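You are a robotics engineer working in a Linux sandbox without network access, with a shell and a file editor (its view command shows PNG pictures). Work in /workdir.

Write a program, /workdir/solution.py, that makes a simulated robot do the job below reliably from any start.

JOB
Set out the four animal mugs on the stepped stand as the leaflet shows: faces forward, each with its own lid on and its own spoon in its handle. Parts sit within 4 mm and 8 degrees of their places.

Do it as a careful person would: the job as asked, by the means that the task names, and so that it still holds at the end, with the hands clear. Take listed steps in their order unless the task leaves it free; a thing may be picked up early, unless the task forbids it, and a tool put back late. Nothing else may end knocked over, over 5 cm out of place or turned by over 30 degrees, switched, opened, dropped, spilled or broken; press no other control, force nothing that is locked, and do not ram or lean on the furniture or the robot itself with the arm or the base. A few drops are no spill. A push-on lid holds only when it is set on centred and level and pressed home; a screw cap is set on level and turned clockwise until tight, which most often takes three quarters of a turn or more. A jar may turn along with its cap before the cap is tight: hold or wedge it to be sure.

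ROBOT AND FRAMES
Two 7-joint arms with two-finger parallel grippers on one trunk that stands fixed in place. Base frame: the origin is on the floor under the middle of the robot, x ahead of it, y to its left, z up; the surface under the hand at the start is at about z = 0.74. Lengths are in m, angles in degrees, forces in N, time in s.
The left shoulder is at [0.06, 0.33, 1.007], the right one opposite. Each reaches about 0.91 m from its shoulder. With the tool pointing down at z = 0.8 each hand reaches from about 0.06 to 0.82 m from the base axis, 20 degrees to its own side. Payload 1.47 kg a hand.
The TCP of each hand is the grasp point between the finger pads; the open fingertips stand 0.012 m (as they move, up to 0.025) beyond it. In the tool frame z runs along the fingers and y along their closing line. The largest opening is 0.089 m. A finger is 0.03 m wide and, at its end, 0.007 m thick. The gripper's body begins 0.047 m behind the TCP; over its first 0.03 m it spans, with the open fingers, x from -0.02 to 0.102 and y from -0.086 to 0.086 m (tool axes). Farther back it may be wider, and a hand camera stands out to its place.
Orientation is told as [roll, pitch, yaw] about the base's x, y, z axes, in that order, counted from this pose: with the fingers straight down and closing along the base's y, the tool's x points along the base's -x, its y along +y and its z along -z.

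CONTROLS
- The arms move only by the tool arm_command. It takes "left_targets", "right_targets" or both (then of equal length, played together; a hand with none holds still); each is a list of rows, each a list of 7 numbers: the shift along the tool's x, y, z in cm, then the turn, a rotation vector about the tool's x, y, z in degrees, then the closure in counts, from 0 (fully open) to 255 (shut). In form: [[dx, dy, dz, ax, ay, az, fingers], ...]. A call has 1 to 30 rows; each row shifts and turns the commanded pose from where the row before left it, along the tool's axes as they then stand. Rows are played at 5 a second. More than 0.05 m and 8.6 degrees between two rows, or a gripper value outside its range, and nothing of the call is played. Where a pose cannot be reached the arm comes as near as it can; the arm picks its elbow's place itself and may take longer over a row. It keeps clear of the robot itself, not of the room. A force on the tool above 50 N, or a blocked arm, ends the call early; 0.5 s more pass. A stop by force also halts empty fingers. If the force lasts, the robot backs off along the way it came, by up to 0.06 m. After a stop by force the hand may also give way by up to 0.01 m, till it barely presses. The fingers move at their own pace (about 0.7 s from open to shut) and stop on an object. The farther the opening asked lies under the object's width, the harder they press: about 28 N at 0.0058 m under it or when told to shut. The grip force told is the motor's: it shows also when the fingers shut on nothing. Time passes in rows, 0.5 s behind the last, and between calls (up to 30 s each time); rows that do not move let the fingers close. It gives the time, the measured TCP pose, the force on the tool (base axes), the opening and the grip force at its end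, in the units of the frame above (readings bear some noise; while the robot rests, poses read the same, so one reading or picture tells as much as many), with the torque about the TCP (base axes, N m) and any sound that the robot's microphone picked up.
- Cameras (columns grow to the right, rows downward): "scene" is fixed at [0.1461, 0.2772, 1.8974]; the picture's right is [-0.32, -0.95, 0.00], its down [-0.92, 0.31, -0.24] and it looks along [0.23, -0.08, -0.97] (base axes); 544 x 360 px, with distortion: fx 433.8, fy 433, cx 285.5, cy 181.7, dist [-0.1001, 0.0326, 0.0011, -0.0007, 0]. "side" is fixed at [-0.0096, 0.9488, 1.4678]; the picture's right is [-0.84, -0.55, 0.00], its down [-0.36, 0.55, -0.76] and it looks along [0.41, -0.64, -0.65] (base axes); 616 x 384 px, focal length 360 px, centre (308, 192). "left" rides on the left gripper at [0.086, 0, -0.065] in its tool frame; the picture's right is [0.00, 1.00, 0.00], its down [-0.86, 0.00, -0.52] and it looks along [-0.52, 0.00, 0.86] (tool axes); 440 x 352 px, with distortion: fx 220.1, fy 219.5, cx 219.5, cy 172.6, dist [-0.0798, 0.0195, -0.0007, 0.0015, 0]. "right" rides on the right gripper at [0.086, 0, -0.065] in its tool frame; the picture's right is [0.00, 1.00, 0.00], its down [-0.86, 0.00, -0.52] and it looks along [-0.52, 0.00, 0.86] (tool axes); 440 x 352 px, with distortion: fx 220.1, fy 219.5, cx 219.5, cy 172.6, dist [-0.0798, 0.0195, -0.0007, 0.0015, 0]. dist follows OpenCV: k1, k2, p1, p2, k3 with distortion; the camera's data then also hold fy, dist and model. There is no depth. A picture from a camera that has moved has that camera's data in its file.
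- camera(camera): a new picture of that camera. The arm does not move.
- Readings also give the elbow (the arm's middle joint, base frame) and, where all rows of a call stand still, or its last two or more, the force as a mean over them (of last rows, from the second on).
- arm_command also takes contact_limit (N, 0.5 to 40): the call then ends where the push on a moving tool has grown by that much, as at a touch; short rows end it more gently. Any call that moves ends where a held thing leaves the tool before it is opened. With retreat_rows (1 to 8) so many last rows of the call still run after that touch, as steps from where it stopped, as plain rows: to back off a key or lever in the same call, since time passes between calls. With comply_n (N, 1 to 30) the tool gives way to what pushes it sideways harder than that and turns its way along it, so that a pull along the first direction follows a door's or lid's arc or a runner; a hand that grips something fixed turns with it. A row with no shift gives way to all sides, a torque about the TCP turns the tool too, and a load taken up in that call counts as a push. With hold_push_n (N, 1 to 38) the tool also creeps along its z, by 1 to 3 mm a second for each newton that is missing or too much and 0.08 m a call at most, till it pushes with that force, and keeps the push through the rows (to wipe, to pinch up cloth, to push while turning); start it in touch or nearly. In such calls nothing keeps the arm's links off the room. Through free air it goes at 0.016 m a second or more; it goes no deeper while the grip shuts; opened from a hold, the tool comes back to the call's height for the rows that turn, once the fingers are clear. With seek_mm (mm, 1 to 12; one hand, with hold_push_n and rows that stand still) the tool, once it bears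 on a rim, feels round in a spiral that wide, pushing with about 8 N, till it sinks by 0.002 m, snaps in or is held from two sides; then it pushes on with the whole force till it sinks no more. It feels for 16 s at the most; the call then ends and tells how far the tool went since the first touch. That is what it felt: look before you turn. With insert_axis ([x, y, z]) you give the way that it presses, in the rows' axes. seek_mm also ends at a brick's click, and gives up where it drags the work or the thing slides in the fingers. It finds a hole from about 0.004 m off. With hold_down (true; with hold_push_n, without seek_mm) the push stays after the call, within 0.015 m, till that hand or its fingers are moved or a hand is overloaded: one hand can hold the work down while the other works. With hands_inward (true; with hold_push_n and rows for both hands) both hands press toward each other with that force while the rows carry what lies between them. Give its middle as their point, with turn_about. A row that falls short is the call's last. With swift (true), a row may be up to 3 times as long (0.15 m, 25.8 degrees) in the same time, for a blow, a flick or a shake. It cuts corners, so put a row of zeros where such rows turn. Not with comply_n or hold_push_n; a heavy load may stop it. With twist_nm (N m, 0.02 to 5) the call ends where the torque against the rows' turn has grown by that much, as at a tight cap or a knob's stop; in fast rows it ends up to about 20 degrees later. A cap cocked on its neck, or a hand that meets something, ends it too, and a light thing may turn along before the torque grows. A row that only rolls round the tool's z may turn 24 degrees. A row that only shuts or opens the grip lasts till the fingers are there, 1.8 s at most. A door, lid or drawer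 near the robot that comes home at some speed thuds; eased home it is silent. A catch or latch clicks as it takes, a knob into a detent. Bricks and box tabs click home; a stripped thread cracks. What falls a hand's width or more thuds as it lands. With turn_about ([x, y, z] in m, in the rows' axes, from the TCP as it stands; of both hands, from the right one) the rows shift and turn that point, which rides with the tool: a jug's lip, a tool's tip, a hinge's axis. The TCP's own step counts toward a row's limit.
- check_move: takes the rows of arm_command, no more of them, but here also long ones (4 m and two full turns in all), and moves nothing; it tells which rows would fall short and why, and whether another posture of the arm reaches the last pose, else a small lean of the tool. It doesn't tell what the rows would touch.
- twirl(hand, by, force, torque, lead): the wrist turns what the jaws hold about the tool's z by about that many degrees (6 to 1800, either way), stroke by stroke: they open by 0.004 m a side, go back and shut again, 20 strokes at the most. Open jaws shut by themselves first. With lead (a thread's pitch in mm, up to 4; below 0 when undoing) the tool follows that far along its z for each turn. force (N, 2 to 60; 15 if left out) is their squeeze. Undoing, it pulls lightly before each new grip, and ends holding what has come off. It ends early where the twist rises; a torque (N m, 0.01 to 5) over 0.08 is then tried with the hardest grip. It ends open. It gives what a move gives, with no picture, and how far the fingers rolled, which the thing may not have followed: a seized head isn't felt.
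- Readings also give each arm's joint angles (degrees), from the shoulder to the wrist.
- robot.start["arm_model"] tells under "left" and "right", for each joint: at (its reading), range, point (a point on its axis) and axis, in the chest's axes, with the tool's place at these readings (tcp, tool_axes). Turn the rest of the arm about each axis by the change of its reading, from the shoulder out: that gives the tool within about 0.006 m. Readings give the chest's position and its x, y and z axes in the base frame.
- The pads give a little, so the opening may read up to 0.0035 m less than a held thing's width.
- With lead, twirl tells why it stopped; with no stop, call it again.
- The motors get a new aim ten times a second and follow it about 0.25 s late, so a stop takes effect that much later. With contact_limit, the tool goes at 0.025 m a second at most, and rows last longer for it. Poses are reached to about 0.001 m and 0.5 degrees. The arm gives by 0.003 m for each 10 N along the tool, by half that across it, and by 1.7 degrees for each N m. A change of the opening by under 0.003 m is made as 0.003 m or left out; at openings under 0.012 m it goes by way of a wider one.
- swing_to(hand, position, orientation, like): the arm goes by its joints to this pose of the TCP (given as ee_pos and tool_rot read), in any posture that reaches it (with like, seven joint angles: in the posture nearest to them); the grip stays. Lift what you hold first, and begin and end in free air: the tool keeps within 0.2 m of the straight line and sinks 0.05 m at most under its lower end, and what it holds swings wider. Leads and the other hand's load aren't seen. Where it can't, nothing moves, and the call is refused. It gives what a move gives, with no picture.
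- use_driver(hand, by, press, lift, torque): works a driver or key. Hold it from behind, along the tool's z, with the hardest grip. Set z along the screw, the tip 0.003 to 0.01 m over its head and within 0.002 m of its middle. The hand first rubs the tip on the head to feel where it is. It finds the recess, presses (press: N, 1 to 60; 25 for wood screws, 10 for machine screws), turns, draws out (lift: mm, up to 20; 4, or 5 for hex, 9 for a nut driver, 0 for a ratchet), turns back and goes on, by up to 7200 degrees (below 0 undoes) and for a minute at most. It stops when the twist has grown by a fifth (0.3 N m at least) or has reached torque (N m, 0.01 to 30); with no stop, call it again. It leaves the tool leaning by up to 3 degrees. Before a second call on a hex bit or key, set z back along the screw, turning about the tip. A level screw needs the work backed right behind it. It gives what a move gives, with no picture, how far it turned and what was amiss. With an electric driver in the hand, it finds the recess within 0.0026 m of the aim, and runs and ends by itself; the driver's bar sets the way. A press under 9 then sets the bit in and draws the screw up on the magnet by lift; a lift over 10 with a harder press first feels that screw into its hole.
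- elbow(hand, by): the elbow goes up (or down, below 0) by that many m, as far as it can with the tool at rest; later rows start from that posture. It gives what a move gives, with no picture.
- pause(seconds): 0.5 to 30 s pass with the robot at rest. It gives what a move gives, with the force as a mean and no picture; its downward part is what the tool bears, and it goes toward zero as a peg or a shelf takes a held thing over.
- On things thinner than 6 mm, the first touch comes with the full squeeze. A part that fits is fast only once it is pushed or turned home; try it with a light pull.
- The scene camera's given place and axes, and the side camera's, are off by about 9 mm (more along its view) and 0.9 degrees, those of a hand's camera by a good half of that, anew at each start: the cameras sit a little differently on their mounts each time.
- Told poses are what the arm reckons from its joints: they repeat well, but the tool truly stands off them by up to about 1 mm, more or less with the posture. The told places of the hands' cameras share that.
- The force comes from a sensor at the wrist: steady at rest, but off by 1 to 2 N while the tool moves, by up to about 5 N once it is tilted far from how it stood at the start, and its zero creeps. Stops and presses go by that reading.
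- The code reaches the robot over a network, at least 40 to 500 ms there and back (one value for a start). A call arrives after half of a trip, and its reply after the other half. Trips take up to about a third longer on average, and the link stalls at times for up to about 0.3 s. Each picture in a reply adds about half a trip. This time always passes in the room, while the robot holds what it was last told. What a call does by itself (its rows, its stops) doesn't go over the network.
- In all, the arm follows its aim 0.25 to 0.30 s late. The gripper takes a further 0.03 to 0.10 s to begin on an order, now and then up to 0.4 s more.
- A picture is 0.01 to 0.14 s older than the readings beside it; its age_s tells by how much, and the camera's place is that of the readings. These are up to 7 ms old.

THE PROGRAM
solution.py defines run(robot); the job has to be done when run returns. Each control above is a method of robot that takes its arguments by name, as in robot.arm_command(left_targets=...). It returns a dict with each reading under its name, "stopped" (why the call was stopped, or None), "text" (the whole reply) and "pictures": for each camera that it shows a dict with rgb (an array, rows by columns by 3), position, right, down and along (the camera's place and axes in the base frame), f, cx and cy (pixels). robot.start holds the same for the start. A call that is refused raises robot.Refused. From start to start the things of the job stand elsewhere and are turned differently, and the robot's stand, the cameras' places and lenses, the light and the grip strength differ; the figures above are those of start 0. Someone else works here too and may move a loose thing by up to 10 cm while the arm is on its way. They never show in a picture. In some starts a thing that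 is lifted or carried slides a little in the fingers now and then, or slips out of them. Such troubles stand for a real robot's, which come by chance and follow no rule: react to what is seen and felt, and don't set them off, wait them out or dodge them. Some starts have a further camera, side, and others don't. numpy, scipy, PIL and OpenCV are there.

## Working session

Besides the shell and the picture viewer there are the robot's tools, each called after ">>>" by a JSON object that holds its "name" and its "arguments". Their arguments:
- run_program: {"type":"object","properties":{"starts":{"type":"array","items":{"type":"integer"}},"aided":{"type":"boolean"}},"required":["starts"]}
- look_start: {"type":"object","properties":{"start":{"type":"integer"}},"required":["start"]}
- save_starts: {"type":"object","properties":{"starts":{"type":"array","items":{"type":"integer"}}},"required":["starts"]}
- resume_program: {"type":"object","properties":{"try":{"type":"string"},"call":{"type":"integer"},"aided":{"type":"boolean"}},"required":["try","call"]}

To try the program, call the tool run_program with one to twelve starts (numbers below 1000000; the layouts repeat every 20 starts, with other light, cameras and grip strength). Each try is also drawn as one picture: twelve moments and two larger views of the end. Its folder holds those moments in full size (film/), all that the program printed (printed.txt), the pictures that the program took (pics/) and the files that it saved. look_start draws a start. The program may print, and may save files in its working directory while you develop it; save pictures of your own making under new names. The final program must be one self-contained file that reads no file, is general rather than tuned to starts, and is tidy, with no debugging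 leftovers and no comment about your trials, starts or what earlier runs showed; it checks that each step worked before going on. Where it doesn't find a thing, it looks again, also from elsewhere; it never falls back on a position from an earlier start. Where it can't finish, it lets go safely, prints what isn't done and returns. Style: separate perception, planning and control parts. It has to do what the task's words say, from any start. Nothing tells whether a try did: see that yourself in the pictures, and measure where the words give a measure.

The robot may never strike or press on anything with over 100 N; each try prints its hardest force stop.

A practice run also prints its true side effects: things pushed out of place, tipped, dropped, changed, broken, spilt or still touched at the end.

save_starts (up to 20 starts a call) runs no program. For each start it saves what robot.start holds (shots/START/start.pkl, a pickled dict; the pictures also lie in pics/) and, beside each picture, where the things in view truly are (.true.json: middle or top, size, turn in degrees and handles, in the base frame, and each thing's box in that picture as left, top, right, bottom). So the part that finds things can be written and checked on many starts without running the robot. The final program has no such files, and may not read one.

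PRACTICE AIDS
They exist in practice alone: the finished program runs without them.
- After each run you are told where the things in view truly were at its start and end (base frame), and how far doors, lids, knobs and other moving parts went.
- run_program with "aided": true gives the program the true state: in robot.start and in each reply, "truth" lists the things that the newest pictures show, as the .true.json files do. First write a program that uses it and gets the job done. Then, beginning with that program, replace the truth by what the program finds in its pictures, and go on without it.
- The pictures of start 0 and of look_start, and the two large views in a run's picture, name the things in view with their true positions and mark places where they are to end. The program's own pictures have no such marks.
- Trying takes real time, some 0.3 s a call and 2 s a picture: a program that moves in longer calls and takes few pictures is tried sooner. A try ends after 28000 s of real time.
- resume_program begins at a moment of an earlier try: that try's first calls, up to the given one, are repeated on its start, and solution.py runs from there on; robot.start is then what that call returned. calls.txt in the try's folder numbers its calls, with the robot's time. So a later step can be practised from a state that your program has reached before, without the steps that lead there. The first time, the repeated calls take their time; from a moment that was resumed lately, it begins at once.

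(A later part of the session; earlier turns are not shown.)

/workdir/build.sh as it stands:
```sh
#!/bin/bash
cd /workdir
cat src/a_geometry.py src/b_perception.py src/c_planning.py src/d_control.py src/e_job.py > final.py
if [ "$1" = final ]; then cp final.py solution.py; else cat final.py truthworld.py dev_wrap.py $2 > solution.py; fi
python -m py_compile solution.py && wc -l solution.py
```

>>> {"name": "run_program", "arguments": {"starts": [365,344,371,372,373,374,375,376,377,378,379,380], "aided": true}}

```text
start 365: the program ran to its end; ended at 873 s after 494 calls; force stops 0; side effects: none; picture: runs/029_start365/film.png
truly, at the start (base frame, m): stepped mug stand middle [0.526, 0.309, 0.773], turned -174.0 degrees; bunny mug middle [0.454, 0.548, 0.776], turned -26.0 degrees; bunny lid middle [0.562, -0.203, 0.762], turned -110.0 degrees; pink china spoon middle [0.543, 0.067, 0.803], turned -90.0 degrees; frog mug middle [0.523, 0.761, 0.776], turned 151.0 degrees; frog lid middle [0.447, 0.069, 0.758], turned -158.0 degrees; green china spoon middle [0.544, -0.037, 0.803], turned -90.0 degrees; fox mug middle [0.623, 0.543, 0.776], turned -55.0 degrees; fox lid middle [0.394, -0.068, 0.758], turned -20.0 degrees; orange china spoon middle [0.544, 0.015, 0.803], turned -90.0 degrees; koala mug middle [0.376, 0.715, 0.776], turned -116.0 degrees; koala lid middle [0.697, 0.049, 0.758], turned 91.0 degrees; grey china spoon middle [0.543, 0.119, 0.803], turned -90.0 degrees; spoon block middle [0.545, 0.041, 0.758], turned -90.0 degrees; mug display leaflet middle [0.842, 0.336, 0.873], turned -81.0 degrees
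truly, at the end (base frame, m): stepped mug stand middle [0.526, 0.309, 0.773], turned -174.0 degrees; bunny mug middle [0.61, 0.257, 0.838], turned -174.0 degrees; bunny lid middle [0.626, 0.259, 0.889], turned -174.0 degrees; pink china spoon middle [0.564, 0.252, 0.877], turned -174.0 degrees; frog mug middle [0.456, 0.241, 0.838], turned -174.0 degrees; frog lid middle [0.474, 0.242, 0.885], turned -175.0 degrees; green china spoon middle [0.41, 0.237, 0.877], turned -174.0 degrees; fox mug middle [0.598, 0.372, 0.8], turned -174.0 degrees; fox lid middle [0.616, 0.375, 0.847], turned -173.0 degrees; orange china spoon middle [0.552, 0.367, 0.839], turned -173.0 degrees; koala mug middle [0.444, 0.355, 0.8], turned -173.0 degrees; koala lid middle [0.462, 0.357, 0.847], turned -173.0 degrees; grey china spoon middle [0.398, 0.349, 0.839], turned -174.0 degrees; red glass pane middle [0.455, -0.625, 0.794], turned -90.0 degrees; red glass pane middle [0.455, -0.545, 0.794], turned -90.0 degrees
All parts are in their places.

start 344: the program ran to its end; ended at 725 s after 454 calls; force stops 0; side effects: none; picture: runs/029_start344/film.png
truly, at the start (base frame, m): stepped mug stand middle [0.448, 0.255, 0.773], turned -92.0 degrees; bunny mug middle [0.309, 0.503, 0.776], turned -129.0 degrees; bunny lid middle [0.399, -0.205, 0.762], turned 112.0 degrees; pink china spoon middle [0.516, -0.041, 0.803], turned -73.0 degrees; frog mug middle [0.508, 0.65, 0.776], turned -57.0 degrees; frog lid middle [0.252, 0.006, 0.758], turned -94.0 degrees; green china spoon middle [0.546, -0.14, 0.803], turned -73.0 degrees; fox mug middle [0.497, 0.498, 0.776], turned 7.0 degrees; fox lid middle [0.266, -0.13, 0.758], turned -172.0 degrees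; orange china spoon middle [0.531, -0.091, 0.803], turned -73.0 degrees; koala mug middle [0.293, 0.694, 0.776], turned -75.0 degrees; koala lid middle [0.373, 0.004, 0.758], turned -76.0 degrees; grey china spoon middle [0.501, 0.009, 0.803], turned -73.0 degrees; spoon block middle [0.525, -0.065, 0.758], turned -73.0 degrees; mug display leaflet middle [0.732, 0.279, 0.873], turned -84.0 degrees
truly, at the end (base frame, m): stepped mug stand middle [0.448, 0.255, 0.773], turned -92.0 degrees; bunny mug middle [0.512, 0.33, 0.838], turned -93.0 degrees; bunny lid middle [0.513, 0.347, 0.889], turned -93.0 degrees; pink china spoon middle [0.51, 0.283, 0.877], turned -93.0 degrees; frog mug middle [0.504, 0.174, 0.838], turned -94.0 degrees; frog lid middle [0.507, 0.191, 0.885], turned -95.0 degrees; green china spoon middle [0.501, 0.128, 0.877], turned -93.0 degrees; fox mug middle [0.396, 0.335, 0.8], turned -93.0 degrees; fox lid middle [0.397, 0.353, 0.847], turned -94.0 degrees; orange china spoon middle [0.393, 0.289, 0.839], turned -93.0 degrees; koala mug middle [0.39, 0.18, 0.8], turned -94.0 degrees; koala lid middle [0.392, 0.197, 0.847], turned -94.0 degrees; grey china spoon middle [0.387, 0.133, 0.839], turned -93.0 degrees; red glass pane middle [0.355, -0.675, 0.794], turned -90.0 degrees; red glass pane middle [0.355, -0.595, 0.794], turned -90.0 degrees; red glass pane middle [0.355, -0.755, 0.794], turned -90.0 degrees
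All parts are in their places.

start 371: the program ran to its end; ended at 735 s after 428 calls; force stops 0; side effects: none; picture: runs/029_start371/film.png
truly, at the start (base frame, m): stepped mug stand middle [0.413, 0.151, 0.773], turned -90.0 degrees; bunny mug middle [0.308, 0.437, 0.776], turned -112.0 degrees; bunny lid middle [0.316, -0.305, 0.762], turned 146.0 degrees; pink china spoon middle [0.506, -0.134, 0.803], turned -89.0 degrees; frog mug middle [0.513, 0.52, 0.776], turned -176.0 degrees; frog lid middle [0.268, -0.066, 0.758], turned -88.0 degrees; green china spoon middle [0.507, -0.238, 0.803], turned -89.0 degrees; fox mug middle [0.415, 0.4, 0.776], turned -91.0 degrees; fox lid middle [0.298, -0.182, 0.758], turned -85.0 degrees; orange china spoon middle [0.507, -0.186, 0.803], turned -89.0 degrees; koala mug middle [0.335, 0.588, 0.776], turned -159.0 degrees; koala lid middle [0.416, -0.114, 0.758], turned -87.0 degrees; grey china spoon middle [0.505, -0.082, 0.803], turned -89.0 degrees; spoon block middle [0.508, -0.16, 0.758], turned -89.0 degrees; mug display leaflet middle [0.684, 0.182, 0.873], turned -100.0 degrees
truly, at the end (base frame, m): stepped mug stand middle [0.413, 0.151, 0.773], turned -90.0 degrees; bunny mug middle [0.473, 0.229, 0.838], turned -91.0 degrees; bunny lid middle [0.474, 0.247, 0.889], turned -91.0 degrees; pink china spoon middle [0.472, 0.182, 0.877], turned -89.0 degrees; frog mug middle [0.473, 0.072, 0.838], turned -91.0 degrees; frog lid middle [0.474, 0.09, 0.885], turned -92.0 degrees; green china spoon middle [0.472, 0.026, 0.877], turned -90.0 degrees; fox mug middle [0.357, 0.228, 0.8], turned -91.0 degrees; fox lid middle [0.358, 0.246, 0.847], turned -91.0 degrees;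 orange china spoon middle [0.356, 0.182, 0.839], turned -90.0 degrees; koala mug middle [0.358, 0.073, 0.8], turned -90.0 degrees; koala lid middle [0.359, 0.09, 0.847], turned -91.0 degrees; grey china spoon middle [0.358, 0.026, 0.839], turned -90.0 degrees; red glass pane middle [0.355, -0.695, 0.794], turned -90.0 degrees; red glass pane middle [0.355, -0.775, 0.794], turned -90.0 degrees; teal glass pane middle [0.455, -0.695, 0.794], turned -90.0 degrees
All parts are in their places.

start 372: the program ran to its end; ended at 814 s after 428 calls; force stops 0; side effects: none; picture: runs/029_start372/film.png
truly, at the start (base frame, m): stepped mug stand middle [0.383, 0.203, 0.773], turned -91.0 degrees; bunny mug middle [0.402, 0.49, 0.776], turned -4.0 degrees; bunny lid middle [0.579, 0.117, 0.762], turned 85.0 degrees; pink china spoon middle [0.489, -0.064, 0.803], turned -90.0 degrees; frog mug middle [0.441, 0.669, 0.776], turned -127.0 degrees; frog lid middle [0.26, -0.142, 0.758], turned 80.0 degrees; green china spoon middle [0.489, -0.168, 0.803], turned -90.0 degrees; fox mug middle [0.565, 0.481, 0.776], turned 13.0 degrees; fox lid middle [0.375, -0.151, 0.758], turned -130.0 degrees; orange china spoon middle [0.489, -0.116, 0.803], turned -90.0 degrees; koala mug middle [0.25, 0.695, 0.776], turned 78.0 degrees; koala lid middle [0.371, -0.026, 0.758], turned -79.0 degrees; grey china spoon middle [0.489, -0.012, 0.803], turned -90.0 degrees; spoon block middle [0.49, -0.09, 0.758], turned -90.0 degrees; mug display leaflet middle [0.761, 0.272, 0.873], turned -85.0 degrees
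truly, at the end (base frame, m): stepped mug stand middle [0.383, 0.203, 0.773], turned -91.0 degrees; bunny mug middle [0.445, 0.278, 0.838], turned -92.0 degrees; bunny lid middle [0.446, 0.296, 0.889], turned -92.0 degrees; pink china spoon middle [0.443, 0.231, 0.877], turned -92.0 degrees; frog mug middle [0.442, 0.123, 0.838], turned -92.0 degrees; frog lid middle [0.443, 0.141, 0.885], turned -93.0 degrees; green china spoon middle [0.44, 0.077, 0.877], turned -91.0 degrees; fox mug middle [0.33, 0.282, 0.8], turned -91.0 degrees; fox lid middle [0.331, 0.3, 0.847], turned -92.0 degrees; orange china spoon middle [0.329, 0.235, 0.839], turned -92.0 degrees; koala mug middle [0.327, 0.125, 0.8], turned -93.0 degrees; koala lid middle [0.328, 0.143, 0.847], turned -93.0 degrees; grey china spoon middle [0.324, 0.079, 0.839], turned -91.0 degrees; red glass pane middle [0.355, -0.645, 0.794], turned -90.0 degrees; red glass pane middle [0.355, -0.725, 0.794], turned -90.0 degrees; teal glass pane middle [0.455, -0.645, 0.794], turned -90.0 degrees
All parts are in their places.

start 373: the program ran to its end; ended at 648 s after 425 calls; force stops 0; side effects: none; picture: runs/029_start373/film.png
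truly, at the start (base frame, m): stepped mug stand middle [0.461, 0.162, 0.773], turned 5.0 degrees; bunny mug middle [0.382, 0.485, 0.776], turned -103.0 degrees; bunny lid middle [0.432, -0.278, 0.762], turned -4.0 degrees; pink china spoon middle [0.57, -0.121, 0.803], turned -97.0 degrees; frog mug middle [0.533, 0.581, 0.776], turned 126.0 degrees; frog lid middle [0.317, -0.037, 0.758], turned -89.0 degrees; green china spoon middle [0.557, -0.224, 0.803], turned -97.0 degrees; fox mug middle [0.532, 0.421, 0.776], turned 88.0 degrees; fox lid middle [0.38, -0.165, 0.758], turned -86.0 degrees; orange china spoon middle [0.564, -0.173, 0.803], turned -97.0 degrees; koala mug middle [0.385, 0.662, 0.776], turned 132.0 degrees; koala lid middle [0.449, -0.058, 0.758], turned 108.0 degrees; grey china spoon middle [0.576, -0.069, 0.803], turned -97.0 degrees; spoon block middle [0.568, -0.147, 0.758], turned -97.0 degrees; mug display leaflet middle [0.783, 0.127, 0.873], turned -102.0 degrees
truly, at the end (base frame, m): stepped mug stand middle [0.461, 0.162, 0.773], turned 5.0 degrees; bunny mug middle [0.379, 0.216, 0.838], turned 5.0 degrees; bunny lid middle [0.361, 0.214, 0.889], turned 5.0 degrees; pink china spoon middle [0.426, 0.22, 0.877], turned 5.0 degrees; frog mug middle [0.534, 0.228, 0.838], turned 5.0 degrees; frog lid middle [0.517, 0.226, 0.885], turned 4.0 degrees; green china spoon middle [0.58, 0.231, 0.877], turned 4.0 degrees; fox mug middle [0.388, 0.1, 0.8], turned 4.0 degrees; fox lid middle [0.37, 0.098, 0.847], turned 4.0 degrees; orange china spoon middle [0.434, 0.102, 0.839], turned 5.0 degrees; koala mug middle [0.543, 0.114, 0.8], turned 4.0 degrees; koala lid middle [0.526, 0.112, 0.847], turned 4.0 degrees; grey china spoon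 middle [0.59, 0.117, 0.839], turned 4.0 degrees; red glass pane middle [0.405, -0.695, 0.794], turned -90.0 degrees; red glass pane middle [0.405, -0.775, 0.794], turned -90.0 degrees; teal glass pane middle [0.505, -0.695, 0.794], turned -90.0 degrees
All parts are in their places.

start 374: the program ran to its end; ended at 742 s after 439 calls; force stops 0; side effects: none; picture: runs/029_start374/film.png
truly, at the start (base frame, m): stepped mug stand middle [0.482, 0.203, 0.773], turned -94.0 degrees; bunny mug middle [0.296, 0.429, 0.776], turned 165.0 degrees; bunny lid middle [0.416, -0.273, 0.762], turned -81.0 degrees; pink china spoon middle [0.517, -0.075, 0.803], turned -73.0 degrees; frog mug middle [0.424, 0.715, 0.776], turned 131.0 degrees; frog lid middle [0.275, -0.013, 0.758], turned -74.0 degrees; green china spoon middle [0.547, -0.174, 0.803], turned -73.0 degrees; fox mug middle [0.602, 0.457, 0.776], turned 77.0 degrees; fox lid middle [0.288, -0.271, 0.758], turned -98.0 degrees; orange china spoon middle [0.532, -0.125, 0.803], turned -73.0 degrees; koala mug middle [0.457, 0.509, 0.776], turned 164.0 degrees; koala lid middle [0.401, -0.03, 0.758], turned -74.0 degrees; grey china spoon middle [0.502, -0.025, 0.803], turned -73.0 degrees; spoon block middle [0.526, -0.099, 0.758], turned -73.0 degrees
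truly, at the end (base frame, m): stepped mug stand middle [0.482, 0.203, 0.773], turned -94.0 degrees; bunny mug middle [0.548, 0.277, 0.838], turned -94.0 degrees; bunny lid middle [0.55, 0.294, 0.889], turned -95.0 degrees; pink china spoon middle [0.545, 0.229, 0.877], turned -94.0 degrees; frog mug middle [0.537, 0.122, 0.838], turned -94.0 degrees; frog lid middle [0.539, 0.139, 0.885], turned -94.0 degrees; green china spoon middle [0.534, 0.075, 0.877], turned -94.0 degrees; fox mug middle [0.432, 0.285, 0.8], turned -94.0 degrees; fox lid middle [0.434, 0.304, 0.847], turned -94.0 degrees; orange china spoon middle [0.429, 0.238, 0.839], turned -94.0 degrees; koala mug middle [0.422, 0.129, 0.8], turned -94.0 degrees; koala lid middle [0.423, 0.148, 0.847], turned -94.0 degrees; grey china spoon middle [0.419, 0.083, 0.839], turned -94.0 degrees; red glass pane middle [0.355, -0.645, 0.794], turned -90.0 degrees; red glass pane middle [0.355, -0.725, 0.794], turned -90.0 degrees; red glass pane middle [0.355, -0.805, 0.794], turned -90.0 degrees
All parts are in their places.

start 375: the program ran to its end; ended at 649 s after 448 calls; force stops 0; side effects: none; picture: runs/029_start375/film.png
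truly, at the start (base frame, m): stepped mug stand middle [0.429, 0.178, 0.773], turned -7.0 degrees; bunny mug middle [0.315, 0.397, 0.776], turned -124.0 degrees; bunny lid middle [0.305, -0.311, 0.762], turned 85.0 degrees; pink china spoon middle [0.473, -0.098, 0.803], turned -88.0 degrees; frog mug middle [0.434, 0.596, 0.776], turned -100.0 degrees; frog lid middle [0.589, -0.133, 0.758], turned 111.0 degrees; green china spoon middle [0.477, -0.202, 0.803], turned -88.0 degrees; fox mug middle [0.506, 0.387, 0.776], turned -175.0 degrees; fox lid middle [0.37, -0.141, 0.758], turned 30.0 degrees; orange china spoon middle [0.475, -0.15, 0.803], turned -88.0 degrees; koala mug middle [0.293, 0.602, 0.776], turned 109.0 degrees; koala lid middle [0.281, -0.02, 0.758], turned 177.0 degrees; grey china spoon middle [0.472, -0.046, 0.803], turned -88.0 degrees; spoon block middle [0.476, -0.124, 0.758], turned -88.0 degrees; mug display leaflet middle [0.711, 0.174, 0.873], turned -92.0 degrees
truly, at the end (base frame, m): stepped mug stand middle [0.429, 0.178, 0.773], turned -7.0 degrees; bunny mug middle [0.359, 0.246, 0.838], turned -7.0 degrees; bunny lid middle [0.34, 0.248, 0.889], turned -7.0 degrees; pink china spoon middle [0.405, 0.242, 0.877], turned -8.0 degrees; frog mug middle [0.514, 0.229, 0.838], turned -6.0 degrees; frog lid middle [0.496, 0.231, 0.885], turned -7.0 degrees; green china spoon middle [0.56, 0.224, 0.877], turned -6.0 degrees; fox mug middle [0.346, 0.132, 0.8], turned -7.0 degrees; fox lid middle [0.328, 0.134, 0.847], turned -7.0 degrees; orange china spoon middle [0.393, 0.126, 0.839], turned -7.0 degrees; koala mug middle [0.5, 0.114, 0.8], turned -7.0 degrees; koala lid middle [0.483, 0.116, 0.847], turned -7.0 degrees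; grey china spoon middle [0.547, 0.109, 0.839], turned -7.0 degrees; red glass pane middle [0.355, -0.695, 0.794], turned -90.0 degrees; red glass pane middle [0.355, -0.775, 0.794], turned -90.0 degrees; red glass pane middle [0.355, -0.855, 0.794], turned -90.0 degrees
All parts are in their places.

start 376: the program ran to its end; ended at 754 s after 466 calls; force stops 0; side effects: none; picture: runs/029_start376/film.png
truly, at the start (base frame, m): stepped mug stand middle [0.401, 0.299, 0.773], turned -80.0 degrees; bunny mug middle [0.608, 0.572, 0.776], turned -175.0 degrees; bunny lid middle [0.446, -0.076, 0.762], turned -76.0 degrees; pink china spoon middle [0.609, 0.099, 0.803], turned -100.0 degrees; frog mug middle [0.515, 0.735, 0.776], turned 31.0 degrees; frog lid middle [0.408, 0.058, 0.758], turned -10.0 degrees; green china spoon middle [0.591, -0.003, 0.803], turned -100.0 degrees; fox mug middle [0.634, 0.359, 0.776], turned -18.0 degrees; fox lid middle [0.32, -0.094, 0.758], turned -79.0 degrees; orange china spoon middle [0.6, 0.048, 0.803], turned -100.0 degrees; koala mug middle [0.384, 0.581, 0.776], turned 151.0 degrees; koala lid middle [0.432, -0.203, 0.758], turned 18.0 degrees; grey china spoon middle [0.618, 0.15, 0.803], turned -100.0 degrees; spoon block middle [0.606, 0.073, 0.758], turned -100.0 degrees
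truly, at the end (base frame, m): stepped mug stand middle [0.401, 0.299, 0.773], turned -80.0 degrees; bunny mug middle [0.447, 0.387, 0.838], turned -81.0 degrees; bunny lid middle [0.444, 0.405, 0.889], turned -81.0 degrees; pink china spoon middle [0.454, 0.341, 0.877], turned -81.0 degrees; frog mug middle [0.473, 0.233, 0.838], turned -80.0 degrees; frog lid middle [0.47, 0.251, 0.885], turned -80.0 degrees; green china spoon middle [0.482, 0.187, 0.877], turned -81.0 degrees; fox mug middle [0.333, 0.368, 0.8], turned -81.0 degrees; fox lid middle [0.331, 0.385, 0.847], turned -81.0 degrees; orange china spoon middle [0.34, 0.322, 0.839], turned -81.0 degrees; koala mug middle [0.359, 0.214, 0.8], turned -80.0 degrees; koala lid middle [0.356, 0.232, 0.847], turned -80.0 degrees; grey china spoon middle [0.368, 0.168, 0.839], turned -80.0 degrees; red glass pane middle [0.405, -0.675, 0.794], turned -90.0 degrees; red glass pane middle [0.405, -0.595, 0.794], turned -90.0 degrees; red glass pane middle [0.405, -0.755, 0.794], turned -90.0 degrees
All parts are in their places.

start 377: the program ran to its end; ended at 715 s after 455 calls; force stops 0; side effects: none; picture: runs/029_start377/film.png
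truly, at the start (base frame, m): stepped mug stand middle [0.485, 0.21, 0.773], turned -90.0 degrees; bunny mug middle [0.392, 0.476, 0.776], turned -20.0 degrees; bunny lid middle [0.491, -0.144, 0.762], turned -101.0 degrees; pink china spoon middle [0.584, -0.066, 0.803], turned -88.0 degrees; frog mug middle [0.632, 0.674, 0.776], turned 73.0 degrees; frog lid middle [0.515, -0.302, 0.758], turned -109.0 degrees; green china spoon middle [0.588, -0.17, 0.803], turned -88.0 degrees; fox mug middle [0.549, 0.492, 0.776], turned -123.0 degrees; fox lid middle [0.384, -0.268, 0.758], turned -126.0 degrees; orange china spoon middle [0.586, -0.118, 0.803], turned -88.0 degrees; koala mug middle [0.431, 0.639, 0.776], turned -50.0 degrees; koala lid middle [0.474, -0.029, 0.758], turned -77.0 degrees; grey china spoon middle [0.583, -0.014, 0.803], turned -88.0 degrees; spoon block middle [0.587, -0.092, 0.758], turned -88.0 degrees; mug display leaflet middle [0.767, 0.2, 0.873], turned -85.0 degrees; teal glass pane middle [0.555, -0.645, 0.794], turned -90.0 degrees
truly, at the end (base frame, m): stepped mug stand middle [0.485, 0.21, 0.773], turned -90.0 degrees; bunny mug middle [0.545, 0.286, 0.838], turned -91.0 degrees; bunny lid middle [0.545, 0.304, 0.889], turned -91.0 degrees; pink china spoon middle [0.545, 0.24, 0.877], turned -91.0 degrees; frog mug middle [0.545, 0.133, 0.838], turned -91.0 degrees; frog lid middle [0.545, 0.151, 0.885], turned -91.0 degrees; green china spoon middle [0.545, 0.087, 0.877], turned -90.0 degrees; fox mug middle [0.43, 0.288, 0.8], turned -91.0 degrees; fox lid middle [0.43, 0.307, 0.847], turned -91.0 degrees; orange china spoon middle [0.429, 0.241, 0.839], turned -91.0 degrees; koala mug middle [0.43, 0.133, 0.8], turned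 -91.0 degrees; koala lid middle [0.431, 0.151, 0.847], turned -91.0 degrees; grey china spoon middle [0.43, 0.087, 0.839], turned -90.0 degrees; red glass pane middle [0.455, -0.645, 0.794], turned -90.0 degrees; red glass pane middle [0.455, -0.725, 0.794], turned -90.0 degrees; red glass pane middle [0.455, -0.805, 0.794], turned -90.0 degrees
All parts are in their places.

start 378: the program ran to its end; ended at 662 s after 459 calls; force stops 0; side effects: none; picture: runs/029_start378/film.png
truly, at the start (base frame, m): stepped mug stand middle [0.38, 0.202, 0.773], turned -87.0 degrees; bunny mug middle [0.316, 0.457, 0.776], turned -99.0 degrees; bunny lid middle [0.577, 0.252, 0.762], turned -3.0 degrees; pink china spoon middle [0.449, -0.058, 0.803], turned -78.0 degrees; frog mug middle [0.53, 0.625, 0.776], turned -155.0 degrees; frog lid middle [0.282, -0.245, 0.758], turned 52.0 degrees; green china spoon middle [0.471, -0.16, 0.803], turned -78.0 degrees; fox mug middle [0.452, 0.473, 0.776], turned -146.0 degrees; fox lid middle [0.572, -0.167, 0.758], turned 112.0 degrees; orange china spoon middle [0.46, -0.109, 0.803], turned -78.0 degrees; koala mug middle [0.305, 0.658, 0.776], turned 121.0 degrees; koala lid middle [0.307, -0.058, 0.758], turned 67.0 degrees; grey china spoon middle [0.438, -0.007, 0.803], turned -78.0 degrees; spoon block middle [0.456, -0.083, 0.758], turned -78.0 degrees; mug display leaflet middle [0.758, 0.202, 0.873], turned -95.0 degrees
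truly, at the end (base frame, m): stepped mug stand middle [0.38, 0.202, 0.773], turned -87.0 degrees; bunny mug middle [0.437, 0.283, 0.838], turned -88.0 degrees; bunny lid middle [0.436, 0.3, 0.889], turned -88.0 degrees; pink china spoon middle [0.438, 0.236, 0.877], turned -88.0 degrees; frog mug middle [0.445, 0.128, 0.838], turned -87.0 degrees; frog lid middle [0.444, 0.147, 0.885], turned -88.0 degrees; green china spoon middle [0.447, 0.082, 0.877], turned -88.0 degrees; fox mug middle [0.321, 0.277, 0.8], turned -88.0 degrees; fox lid middle [0.32, 0.295, 0.847], turned -87.0 degrees; orange china spoon middle [0.322, 0.231, 0.839], turned -88.0 degrees; koala mug middle [0.33, 0.122, 0.8], turned -88.0 degrees; koala lid middle [0.329, 0.139, 0.847], turned -88.0 degrees; grey china spoon middle [0.332, 0.075, 0.839], turned -88.0 degrees; red glass pane middle [0.355, -0.645, 0.794], turned -90.0 degrees; red glass pane middle [0.355, -0.725, 0.794], turned -90.0 degrees; red glass pane middle [0.355, -0.805, 0.794], turned -90.0 degrees
All parts are in their places.

start 379: the program ran to its end; ended at 777 s after 437 calls; force stops 0; side effects: none; picture: runs/029_start379/film.png
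truly, at the start (base frame, m): stepped mug stand middle [0.397, 0.163, 0.773], turned -89.0 degrees; bunny mug middle [0.379, 0.442, 0.776], turned 69.0 degrees; bunny lid middle [0.434, -0.22, 0.762], turned -104.0 degrees; pink china spoon middle [0.559, -0.022, 0.803], turned -89.0 degrees; frog mug middle [0.464, 0.603, 0.776], turned -50.0 degrees; frog lid middle [0.326, -0.06, 0.758], turned -111.0 degrees; green china spoon middle [0.561, -0.126, 0.803], turned -89.0 degrees; fox mug middle [0.555, 0.435, 0.776], turned -44.0 degrees; fox lid middle [0.322, -0.202, 0.758], turned 99.0 degrees; orange china spoon middle [0.56, -0.074, 0.803], turned -89.0 degrees; koala mug middle [0.319, 0.597, 0.776], turned 84.0 degrees; koala lid middle [0.463, -0.102, 0.758], turned -73.0 degrees; grey china spoon middle [0.558, 0.03, 0.803], turned -89.0 degrees; spoon block middle [0.561, -0.048, 0.758], turned -89.0 degrees
truly, at the end (base frame, m): stepped mug stand middle [0.397, 0.163, 0.773], turned -89.0 degrees; bunny mug middle [0.457, 0.242, 0.838], turned -91.0 degrees; bunny lid middle [0.458, 0.261, 0.889], turned -90.0 degrees; pink china spoon middle [0.456, 0.195, 0.877], turned -90.0 degrees; frog mug middle [0.458, 0.086, 0.838], turned -90.0 degrees; frog lid middle [0.458, 0.104, 0.885], turned -90.0 degrees; green china spoon middle [0.458, 0.039, 0.877], turned -90.0 degrees; fox mug middle [0.341, 0.24, 0.8], turned -90.0 degrees; fox lid middle [0.341, 0.256, 0.847], turned -88.0 degrees; orange china spoon middle [0.341, 0.194, 0.839], turned -90.0 degrees; koala mug middle [0.344, 0.085, 0.8], turned -91.0 degrees; koala lid middle [0.345, 0.103, 0.847], turned -91.0 degrees; grey china spoon middle [0.344, 0.038, 0.839], turned -90.0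 degrees; red glass pane middle [0.405, -0.695, 0.794], turned -90.0 degrees; red glass pane middle [0.405, -0.775, 0.794], turned -90.0 degrees; red glass pane middle [0.405, -0.855, 0.794], turned -90.0 degrees
All parts are in their places.

start 380: the program ran to its end; ended at 751 s after 467 calls; force stops 0; side effects: none; picture: runs/029_start380/film.png
truly, at the start (base frame, m): stepped mug stand middle [0.39, 0.209, 0.773], turned -89.0 degrees; bunny mug middle [0.286, 0.487, 0.776], turned -118.0 degrees; bunny lid middle [0.303, -0.253, 0.762], turned 124.0 degrees; pink china spoon middle [0.489, -0.064, 0.803], turned -90.0 degrees; frog mug middle [0.587, 0.589, 0.776], turned 134.0 degrees; frog lid middle [0.262, -0.033, 0.758], turned -83.0 degrees; green china spoon middle [0.489, -0.168, 0.803], turned -90.0 degrees; fox mug middle [0.445, 0.481, 0.776], turned -123.0 degrees; fox lid middle [0.387, -0.134, 0.758], turned -82.0 degrees; orange china spoon middle [0.489, -0.116, 0.803], turned -90.0 degrees; koala mug middle [0.333, 0.696, 0.776], turned -18.0 degrees; koala lid middle [0.655, -0.025, 0.758], turned -176.0 degrees; grey china spoon middle [0.489, -0.012, 0.803], turned -90.0 degrees; spoon block middle [0.49, -0.09, 0.758], turned -90.0 degrees
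truly, at the end (base frame, m): stepped mug stand middle [0.39, 0.209, 0.773], turned -89.0 degrees; bunny mug middle [0.449, 0.287, 0.838], turned -88.0 degrees; bunny lid middle [0.449, 0.304, 0.889], turned -88.0 degrees; pink china spoon middle [0.45, 0.241, 0.877], turned -89.0 degrees; frog mug middle [0.451, 0.133, 0.838], turned -89.0 degrees; frog lid middle [0.45, 0.151, 0.885], turned -90.0 degrees; green china spoon middle [0.451, 0.086, 0.877], turned -89.0 degrees; fox mug middle [0.333, 0.286, 0.8], turned -90.0 degrees; fox lid middle [0.333, 0.304, 0.847], turned -90.0 degrees; orange china spoon middle [0.333, 0.24, 0.839], turned -89.0 degrees; koala mug middle [0.337, 0.13, 0.8], turned -89.0 degrees; koala lid middle [0.336, 0.148, 0.847], turned -89.0 degrees; grey china spoon middle [0.338, 0.084, 0.839], turned -89.0 degrees; red glass pane middle [0.355, -0.645, 0.794], turned -90.0 degrees; red glass pane middle [0.355, -0.725, 0.794], turned -90.0 degrees; teal glass pane middle [0.455, -0.645, 0.794], turned -90.0 degrees
All parts are in their places.
```

```bash
cd /workdir; python odd.py 029 | cut -c1-200
```

```text
== runs/029_start344
 STOP 240 koala_lid:move/lift stopped in row 4 (left hand): the held thing left the tool; the commanded pose is now the measured one
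 SETBACK move n245 p55: the koala lid is not where it was
 n253 p57 FIND_AGAIN koala lid d[ 3. 1. 0. 0. 0. -6.1] err[ 1.4 0.5 0. -1. ]
  TRUE worst: []
== runs/029_start365
  glare [0.04, 0.06]
 STOP 104 bunny_mug:move/set_down stopped (left hand): the held thing left the tool; the commanded pose is now the measured one
 SETBACK move n109 p24: the bunny mug is not where it was
 n118 p26 measure bunny mug FAIL m0.02 d[-0. 0. -0.] err[-44.6 -53.5 0. 52.7]
 n118 p26 FIND_AGAIN bunny mug d[ 69.7 -3.3 -0. 0. -0. -52.1] err[ 0.3 -0.1 0. 0.6]
 n124 p28 measure bunny mug FAIL m0.04 d[ 0. 0. -0.] err[ 64.3 -14.3 0. 3.4]
 SETBACK move n126 p28: the bunny mug is not where it was
 n135 p30 measure bunny mug FAIL m0.05 d[ 0. 0. -0.] err[ 64.3 -14.3 0. 3.4]
 n135 p30 FIND_AGAIN bunny mug d[-63.1 17.7 -0. 0. -0. -3.4] err[ 0.2 -0.4 0. 0.1]
 STOP 143 bunny_mug:move/lift stopped in row 5 (left hand): the held thing left the tool; the commanded pose is now the measured one
 SETBACK move n148 p32: the bunny mug is not where it was
 n157 p34 measure bunny mug FAIL m0.17 d[ 0. 0. -0.] err[20.3 4.7 0. 6.8]
 n157 p34 FIND_AGAIN bunny mug d[-20.6 -2.2 -0. 0. -0. -6.3] err[0.1 0.1 0. 0.5]
  TRUE worst: []
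== runs/029_start371
 n69 p17 shows bunny lid ok m0.59 g0.96 err[-2.9 -0. 0. 0.5]
  glare [0.0, 0.1]
 n360 p80 shows koala spoon ok m0.41 g0.77 err[-1.7 -3.2 -0. 0. ]
  TRUE worst: []
== runs/029_start372
  glare [0.07, 0.04]
  TRUE worst: []
== runs/029_start373
  TRUE worst: []
== runs/029_start374
 n69 p17 shows bunny lid ok m0.66 g0.95 err[ -3.2 -0.1 -0. 179.8]
 n69 p17 shows fox lid ok m0.55 g0.69 err[ -2.6 -0.1 -0. 179.7]
  TRUE worst: []
== runs/029_start375
  TRUE worst: []
== runs/029_start376
 STOP 82 frog_mug:move/set_down stopped (left hand): the held thing left the tool; the commanded pose is now the measured one
 SETBACK move n87 p19: the frog mug is not where it was
 n96 p21 FIND_AGAIN frog mug d[ 3.5 1.6 -0. -0. -0. -58.1] err[-1.7 0.2 0. 0.8]
  TRUE worst: []
== runs/029_start377
  glare [0.04, 0.01]
 n198 p45 measure bunny lid FAIL m0.03 d[ 0. -0. 0.] err[-41.8 81.5 0. 178.5]
 SETBACK study n198 p45: the bunny lid is not where it was
 n207 p47 measure bunny lid FAIL m0.00 d[ 0. -0. 0.] err[-41.8 81.5 0. 178.5]
 n207 p47 FIND_AGAIN bunny lid d[-43.2 81.4 -0. -0. -0. 2. ] err[ -0.7 -1. 0. -179.5]
 n352 p76 shows bunny spoon ok m0.28 g0.93 err[-0.6 -3.8 -0. -0.7]
  TRUE worst: []
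== runs/029_start378
 n130 p30 held koala mug m0.47 d[-0.6 0.5 -3.3 0.8 0.8 -3.7] togoal[-0.3 0.3 26.7 0.6 0.8 -3.8] err[-0.6 -0.1 3.7 3.2] TILT3
  TRUE worst: []
== runs/029_start379
 n69 p17 shows frog mug ok m0.50 g0.78 err[-2.2 2.2 0. 0.7]
 n69 p17 shows bunny mug ok m0.68 g0.83 err[2.7 0.8 0. 0.2]
 n69 p17 shows koala mug ok m0.58 g0.57 err[3.2 0.6 0. 1.1]
 n69 p17 shows fox mug ok m0.57 g0.60 err[-1.2 2.6 -0. 0.6]
  glare [0.2, 0.02]
 n208 p47 measure bunny lid ok m0.54 d[2.3 1.8 0.1] err[ -1. -2.5 0. 179.8]
 n213 p48 measure bunny lid ok m0.60 d[ 1.5 -0.1 0. ] err[ 0.5 -2.6 0. -0.2]
 n245 p54 measure koala lid ok m0.55 d[2.7 1.4 0. ] err[ -2.5 -1.5 0. 179.8]
 n371 p81 measure block ok m0.45 d[ 0. -1.6 0.9] err[-2.1 -1.9 -0. -0.2]
 n401 p88 shows fox spoon ok m0.56 g0.80 err[-2.1 -3.1 -0. -0.7]
  TRUE worst: []
== runs/029_start380
 n76 p18 measure frog mug FAIL m0.08 d[-0. 0. 0.] err[-65.6 54.8 -0. 1.1]
 SETBACK move n76 p18: the frog mug is not where it was
 n84 p20 measure frog mug FAIL m0.11 d[-0. 0. 0.] err[-65.6 54.8 -0. 1.1]
 n84 p20 FIND_AGAIN frog mug d[ 65.9 -55.5 -0. 0. -0. -1.1] err[ 1.3 0.5 -0. 0. ]
 STOP 119 bunny_mug:move/lift stopped in row 5 (left hand): the held thing left the tool; the commanded pose is now the measured one
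 SETBACK move n124 p28: the bunny mug is not where it was
 n133 p30 measure bunny mug FAIL m0.19 d[ 0. 0. -0.] err[21. -3.6 0. -4.8]
 n133 p30 FIND_AGAIN bunny mug d[-21.2 0.8 -0. 0. 0. 5. ] err[-0.1 -1. 0. 0.2]
  TRUE worst: []
```

```bash
cd /workdir; ls runs/029_start380 | head -20; cat truthworld.py; cp -r src old/src_v7; ./build.sh final; grep -n -i -E "start|trial|debug|truth|try |earlier|run " solution.py | grep -E "#|\"\"\"" ; grep -n -E "open\(|pickle|print\(" solution.py
```

```text
calls.txt
dev.txt
film
film.png
log.pkl
pics
printed.txt
solution.py
# development helpers: truth -> poses
NAMES={'pink china spoon':('spoon','bunny'),'green china spoon':('spoon','frog'),'orange china spoon':('spoon','fox'),'grey china spoon':('spoon','koala'),
 'stepped mug stand':('stand',None),'spoon block':('block',None),'mug display leaflet':('leaflet',None)}
for _a in ANIMALS:
    for _k in ('mug','lid'): NAMES[f'{_a} {_k}']=(_k,_a)
def truth_pose(t):
    kind=NAMES[t['name']][0]; c=t['centre']; T=upright(c[0],c[1],t['foot_top_z'][0],t['yaw']*DEG)
    if kind=='mug': T=T@shift(x=-0.0175)
    if kind=='leaflet': T=T@shift(y=-0.0965)
    return T
def truth_poses(things): return {NAMES[t['name']]:truth_pose(t) for t in things if t['name'] in NAMES}
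2033 solution.py
584:    """How well the pictures' edges run along the thing's outline, for each shift of the thing."""
2022:            print(f"Not in place: the {part} ({reason})")
2024:            print("All parts are in their places.")
2032:        print(f"Cannot go on: {trouble}")
```

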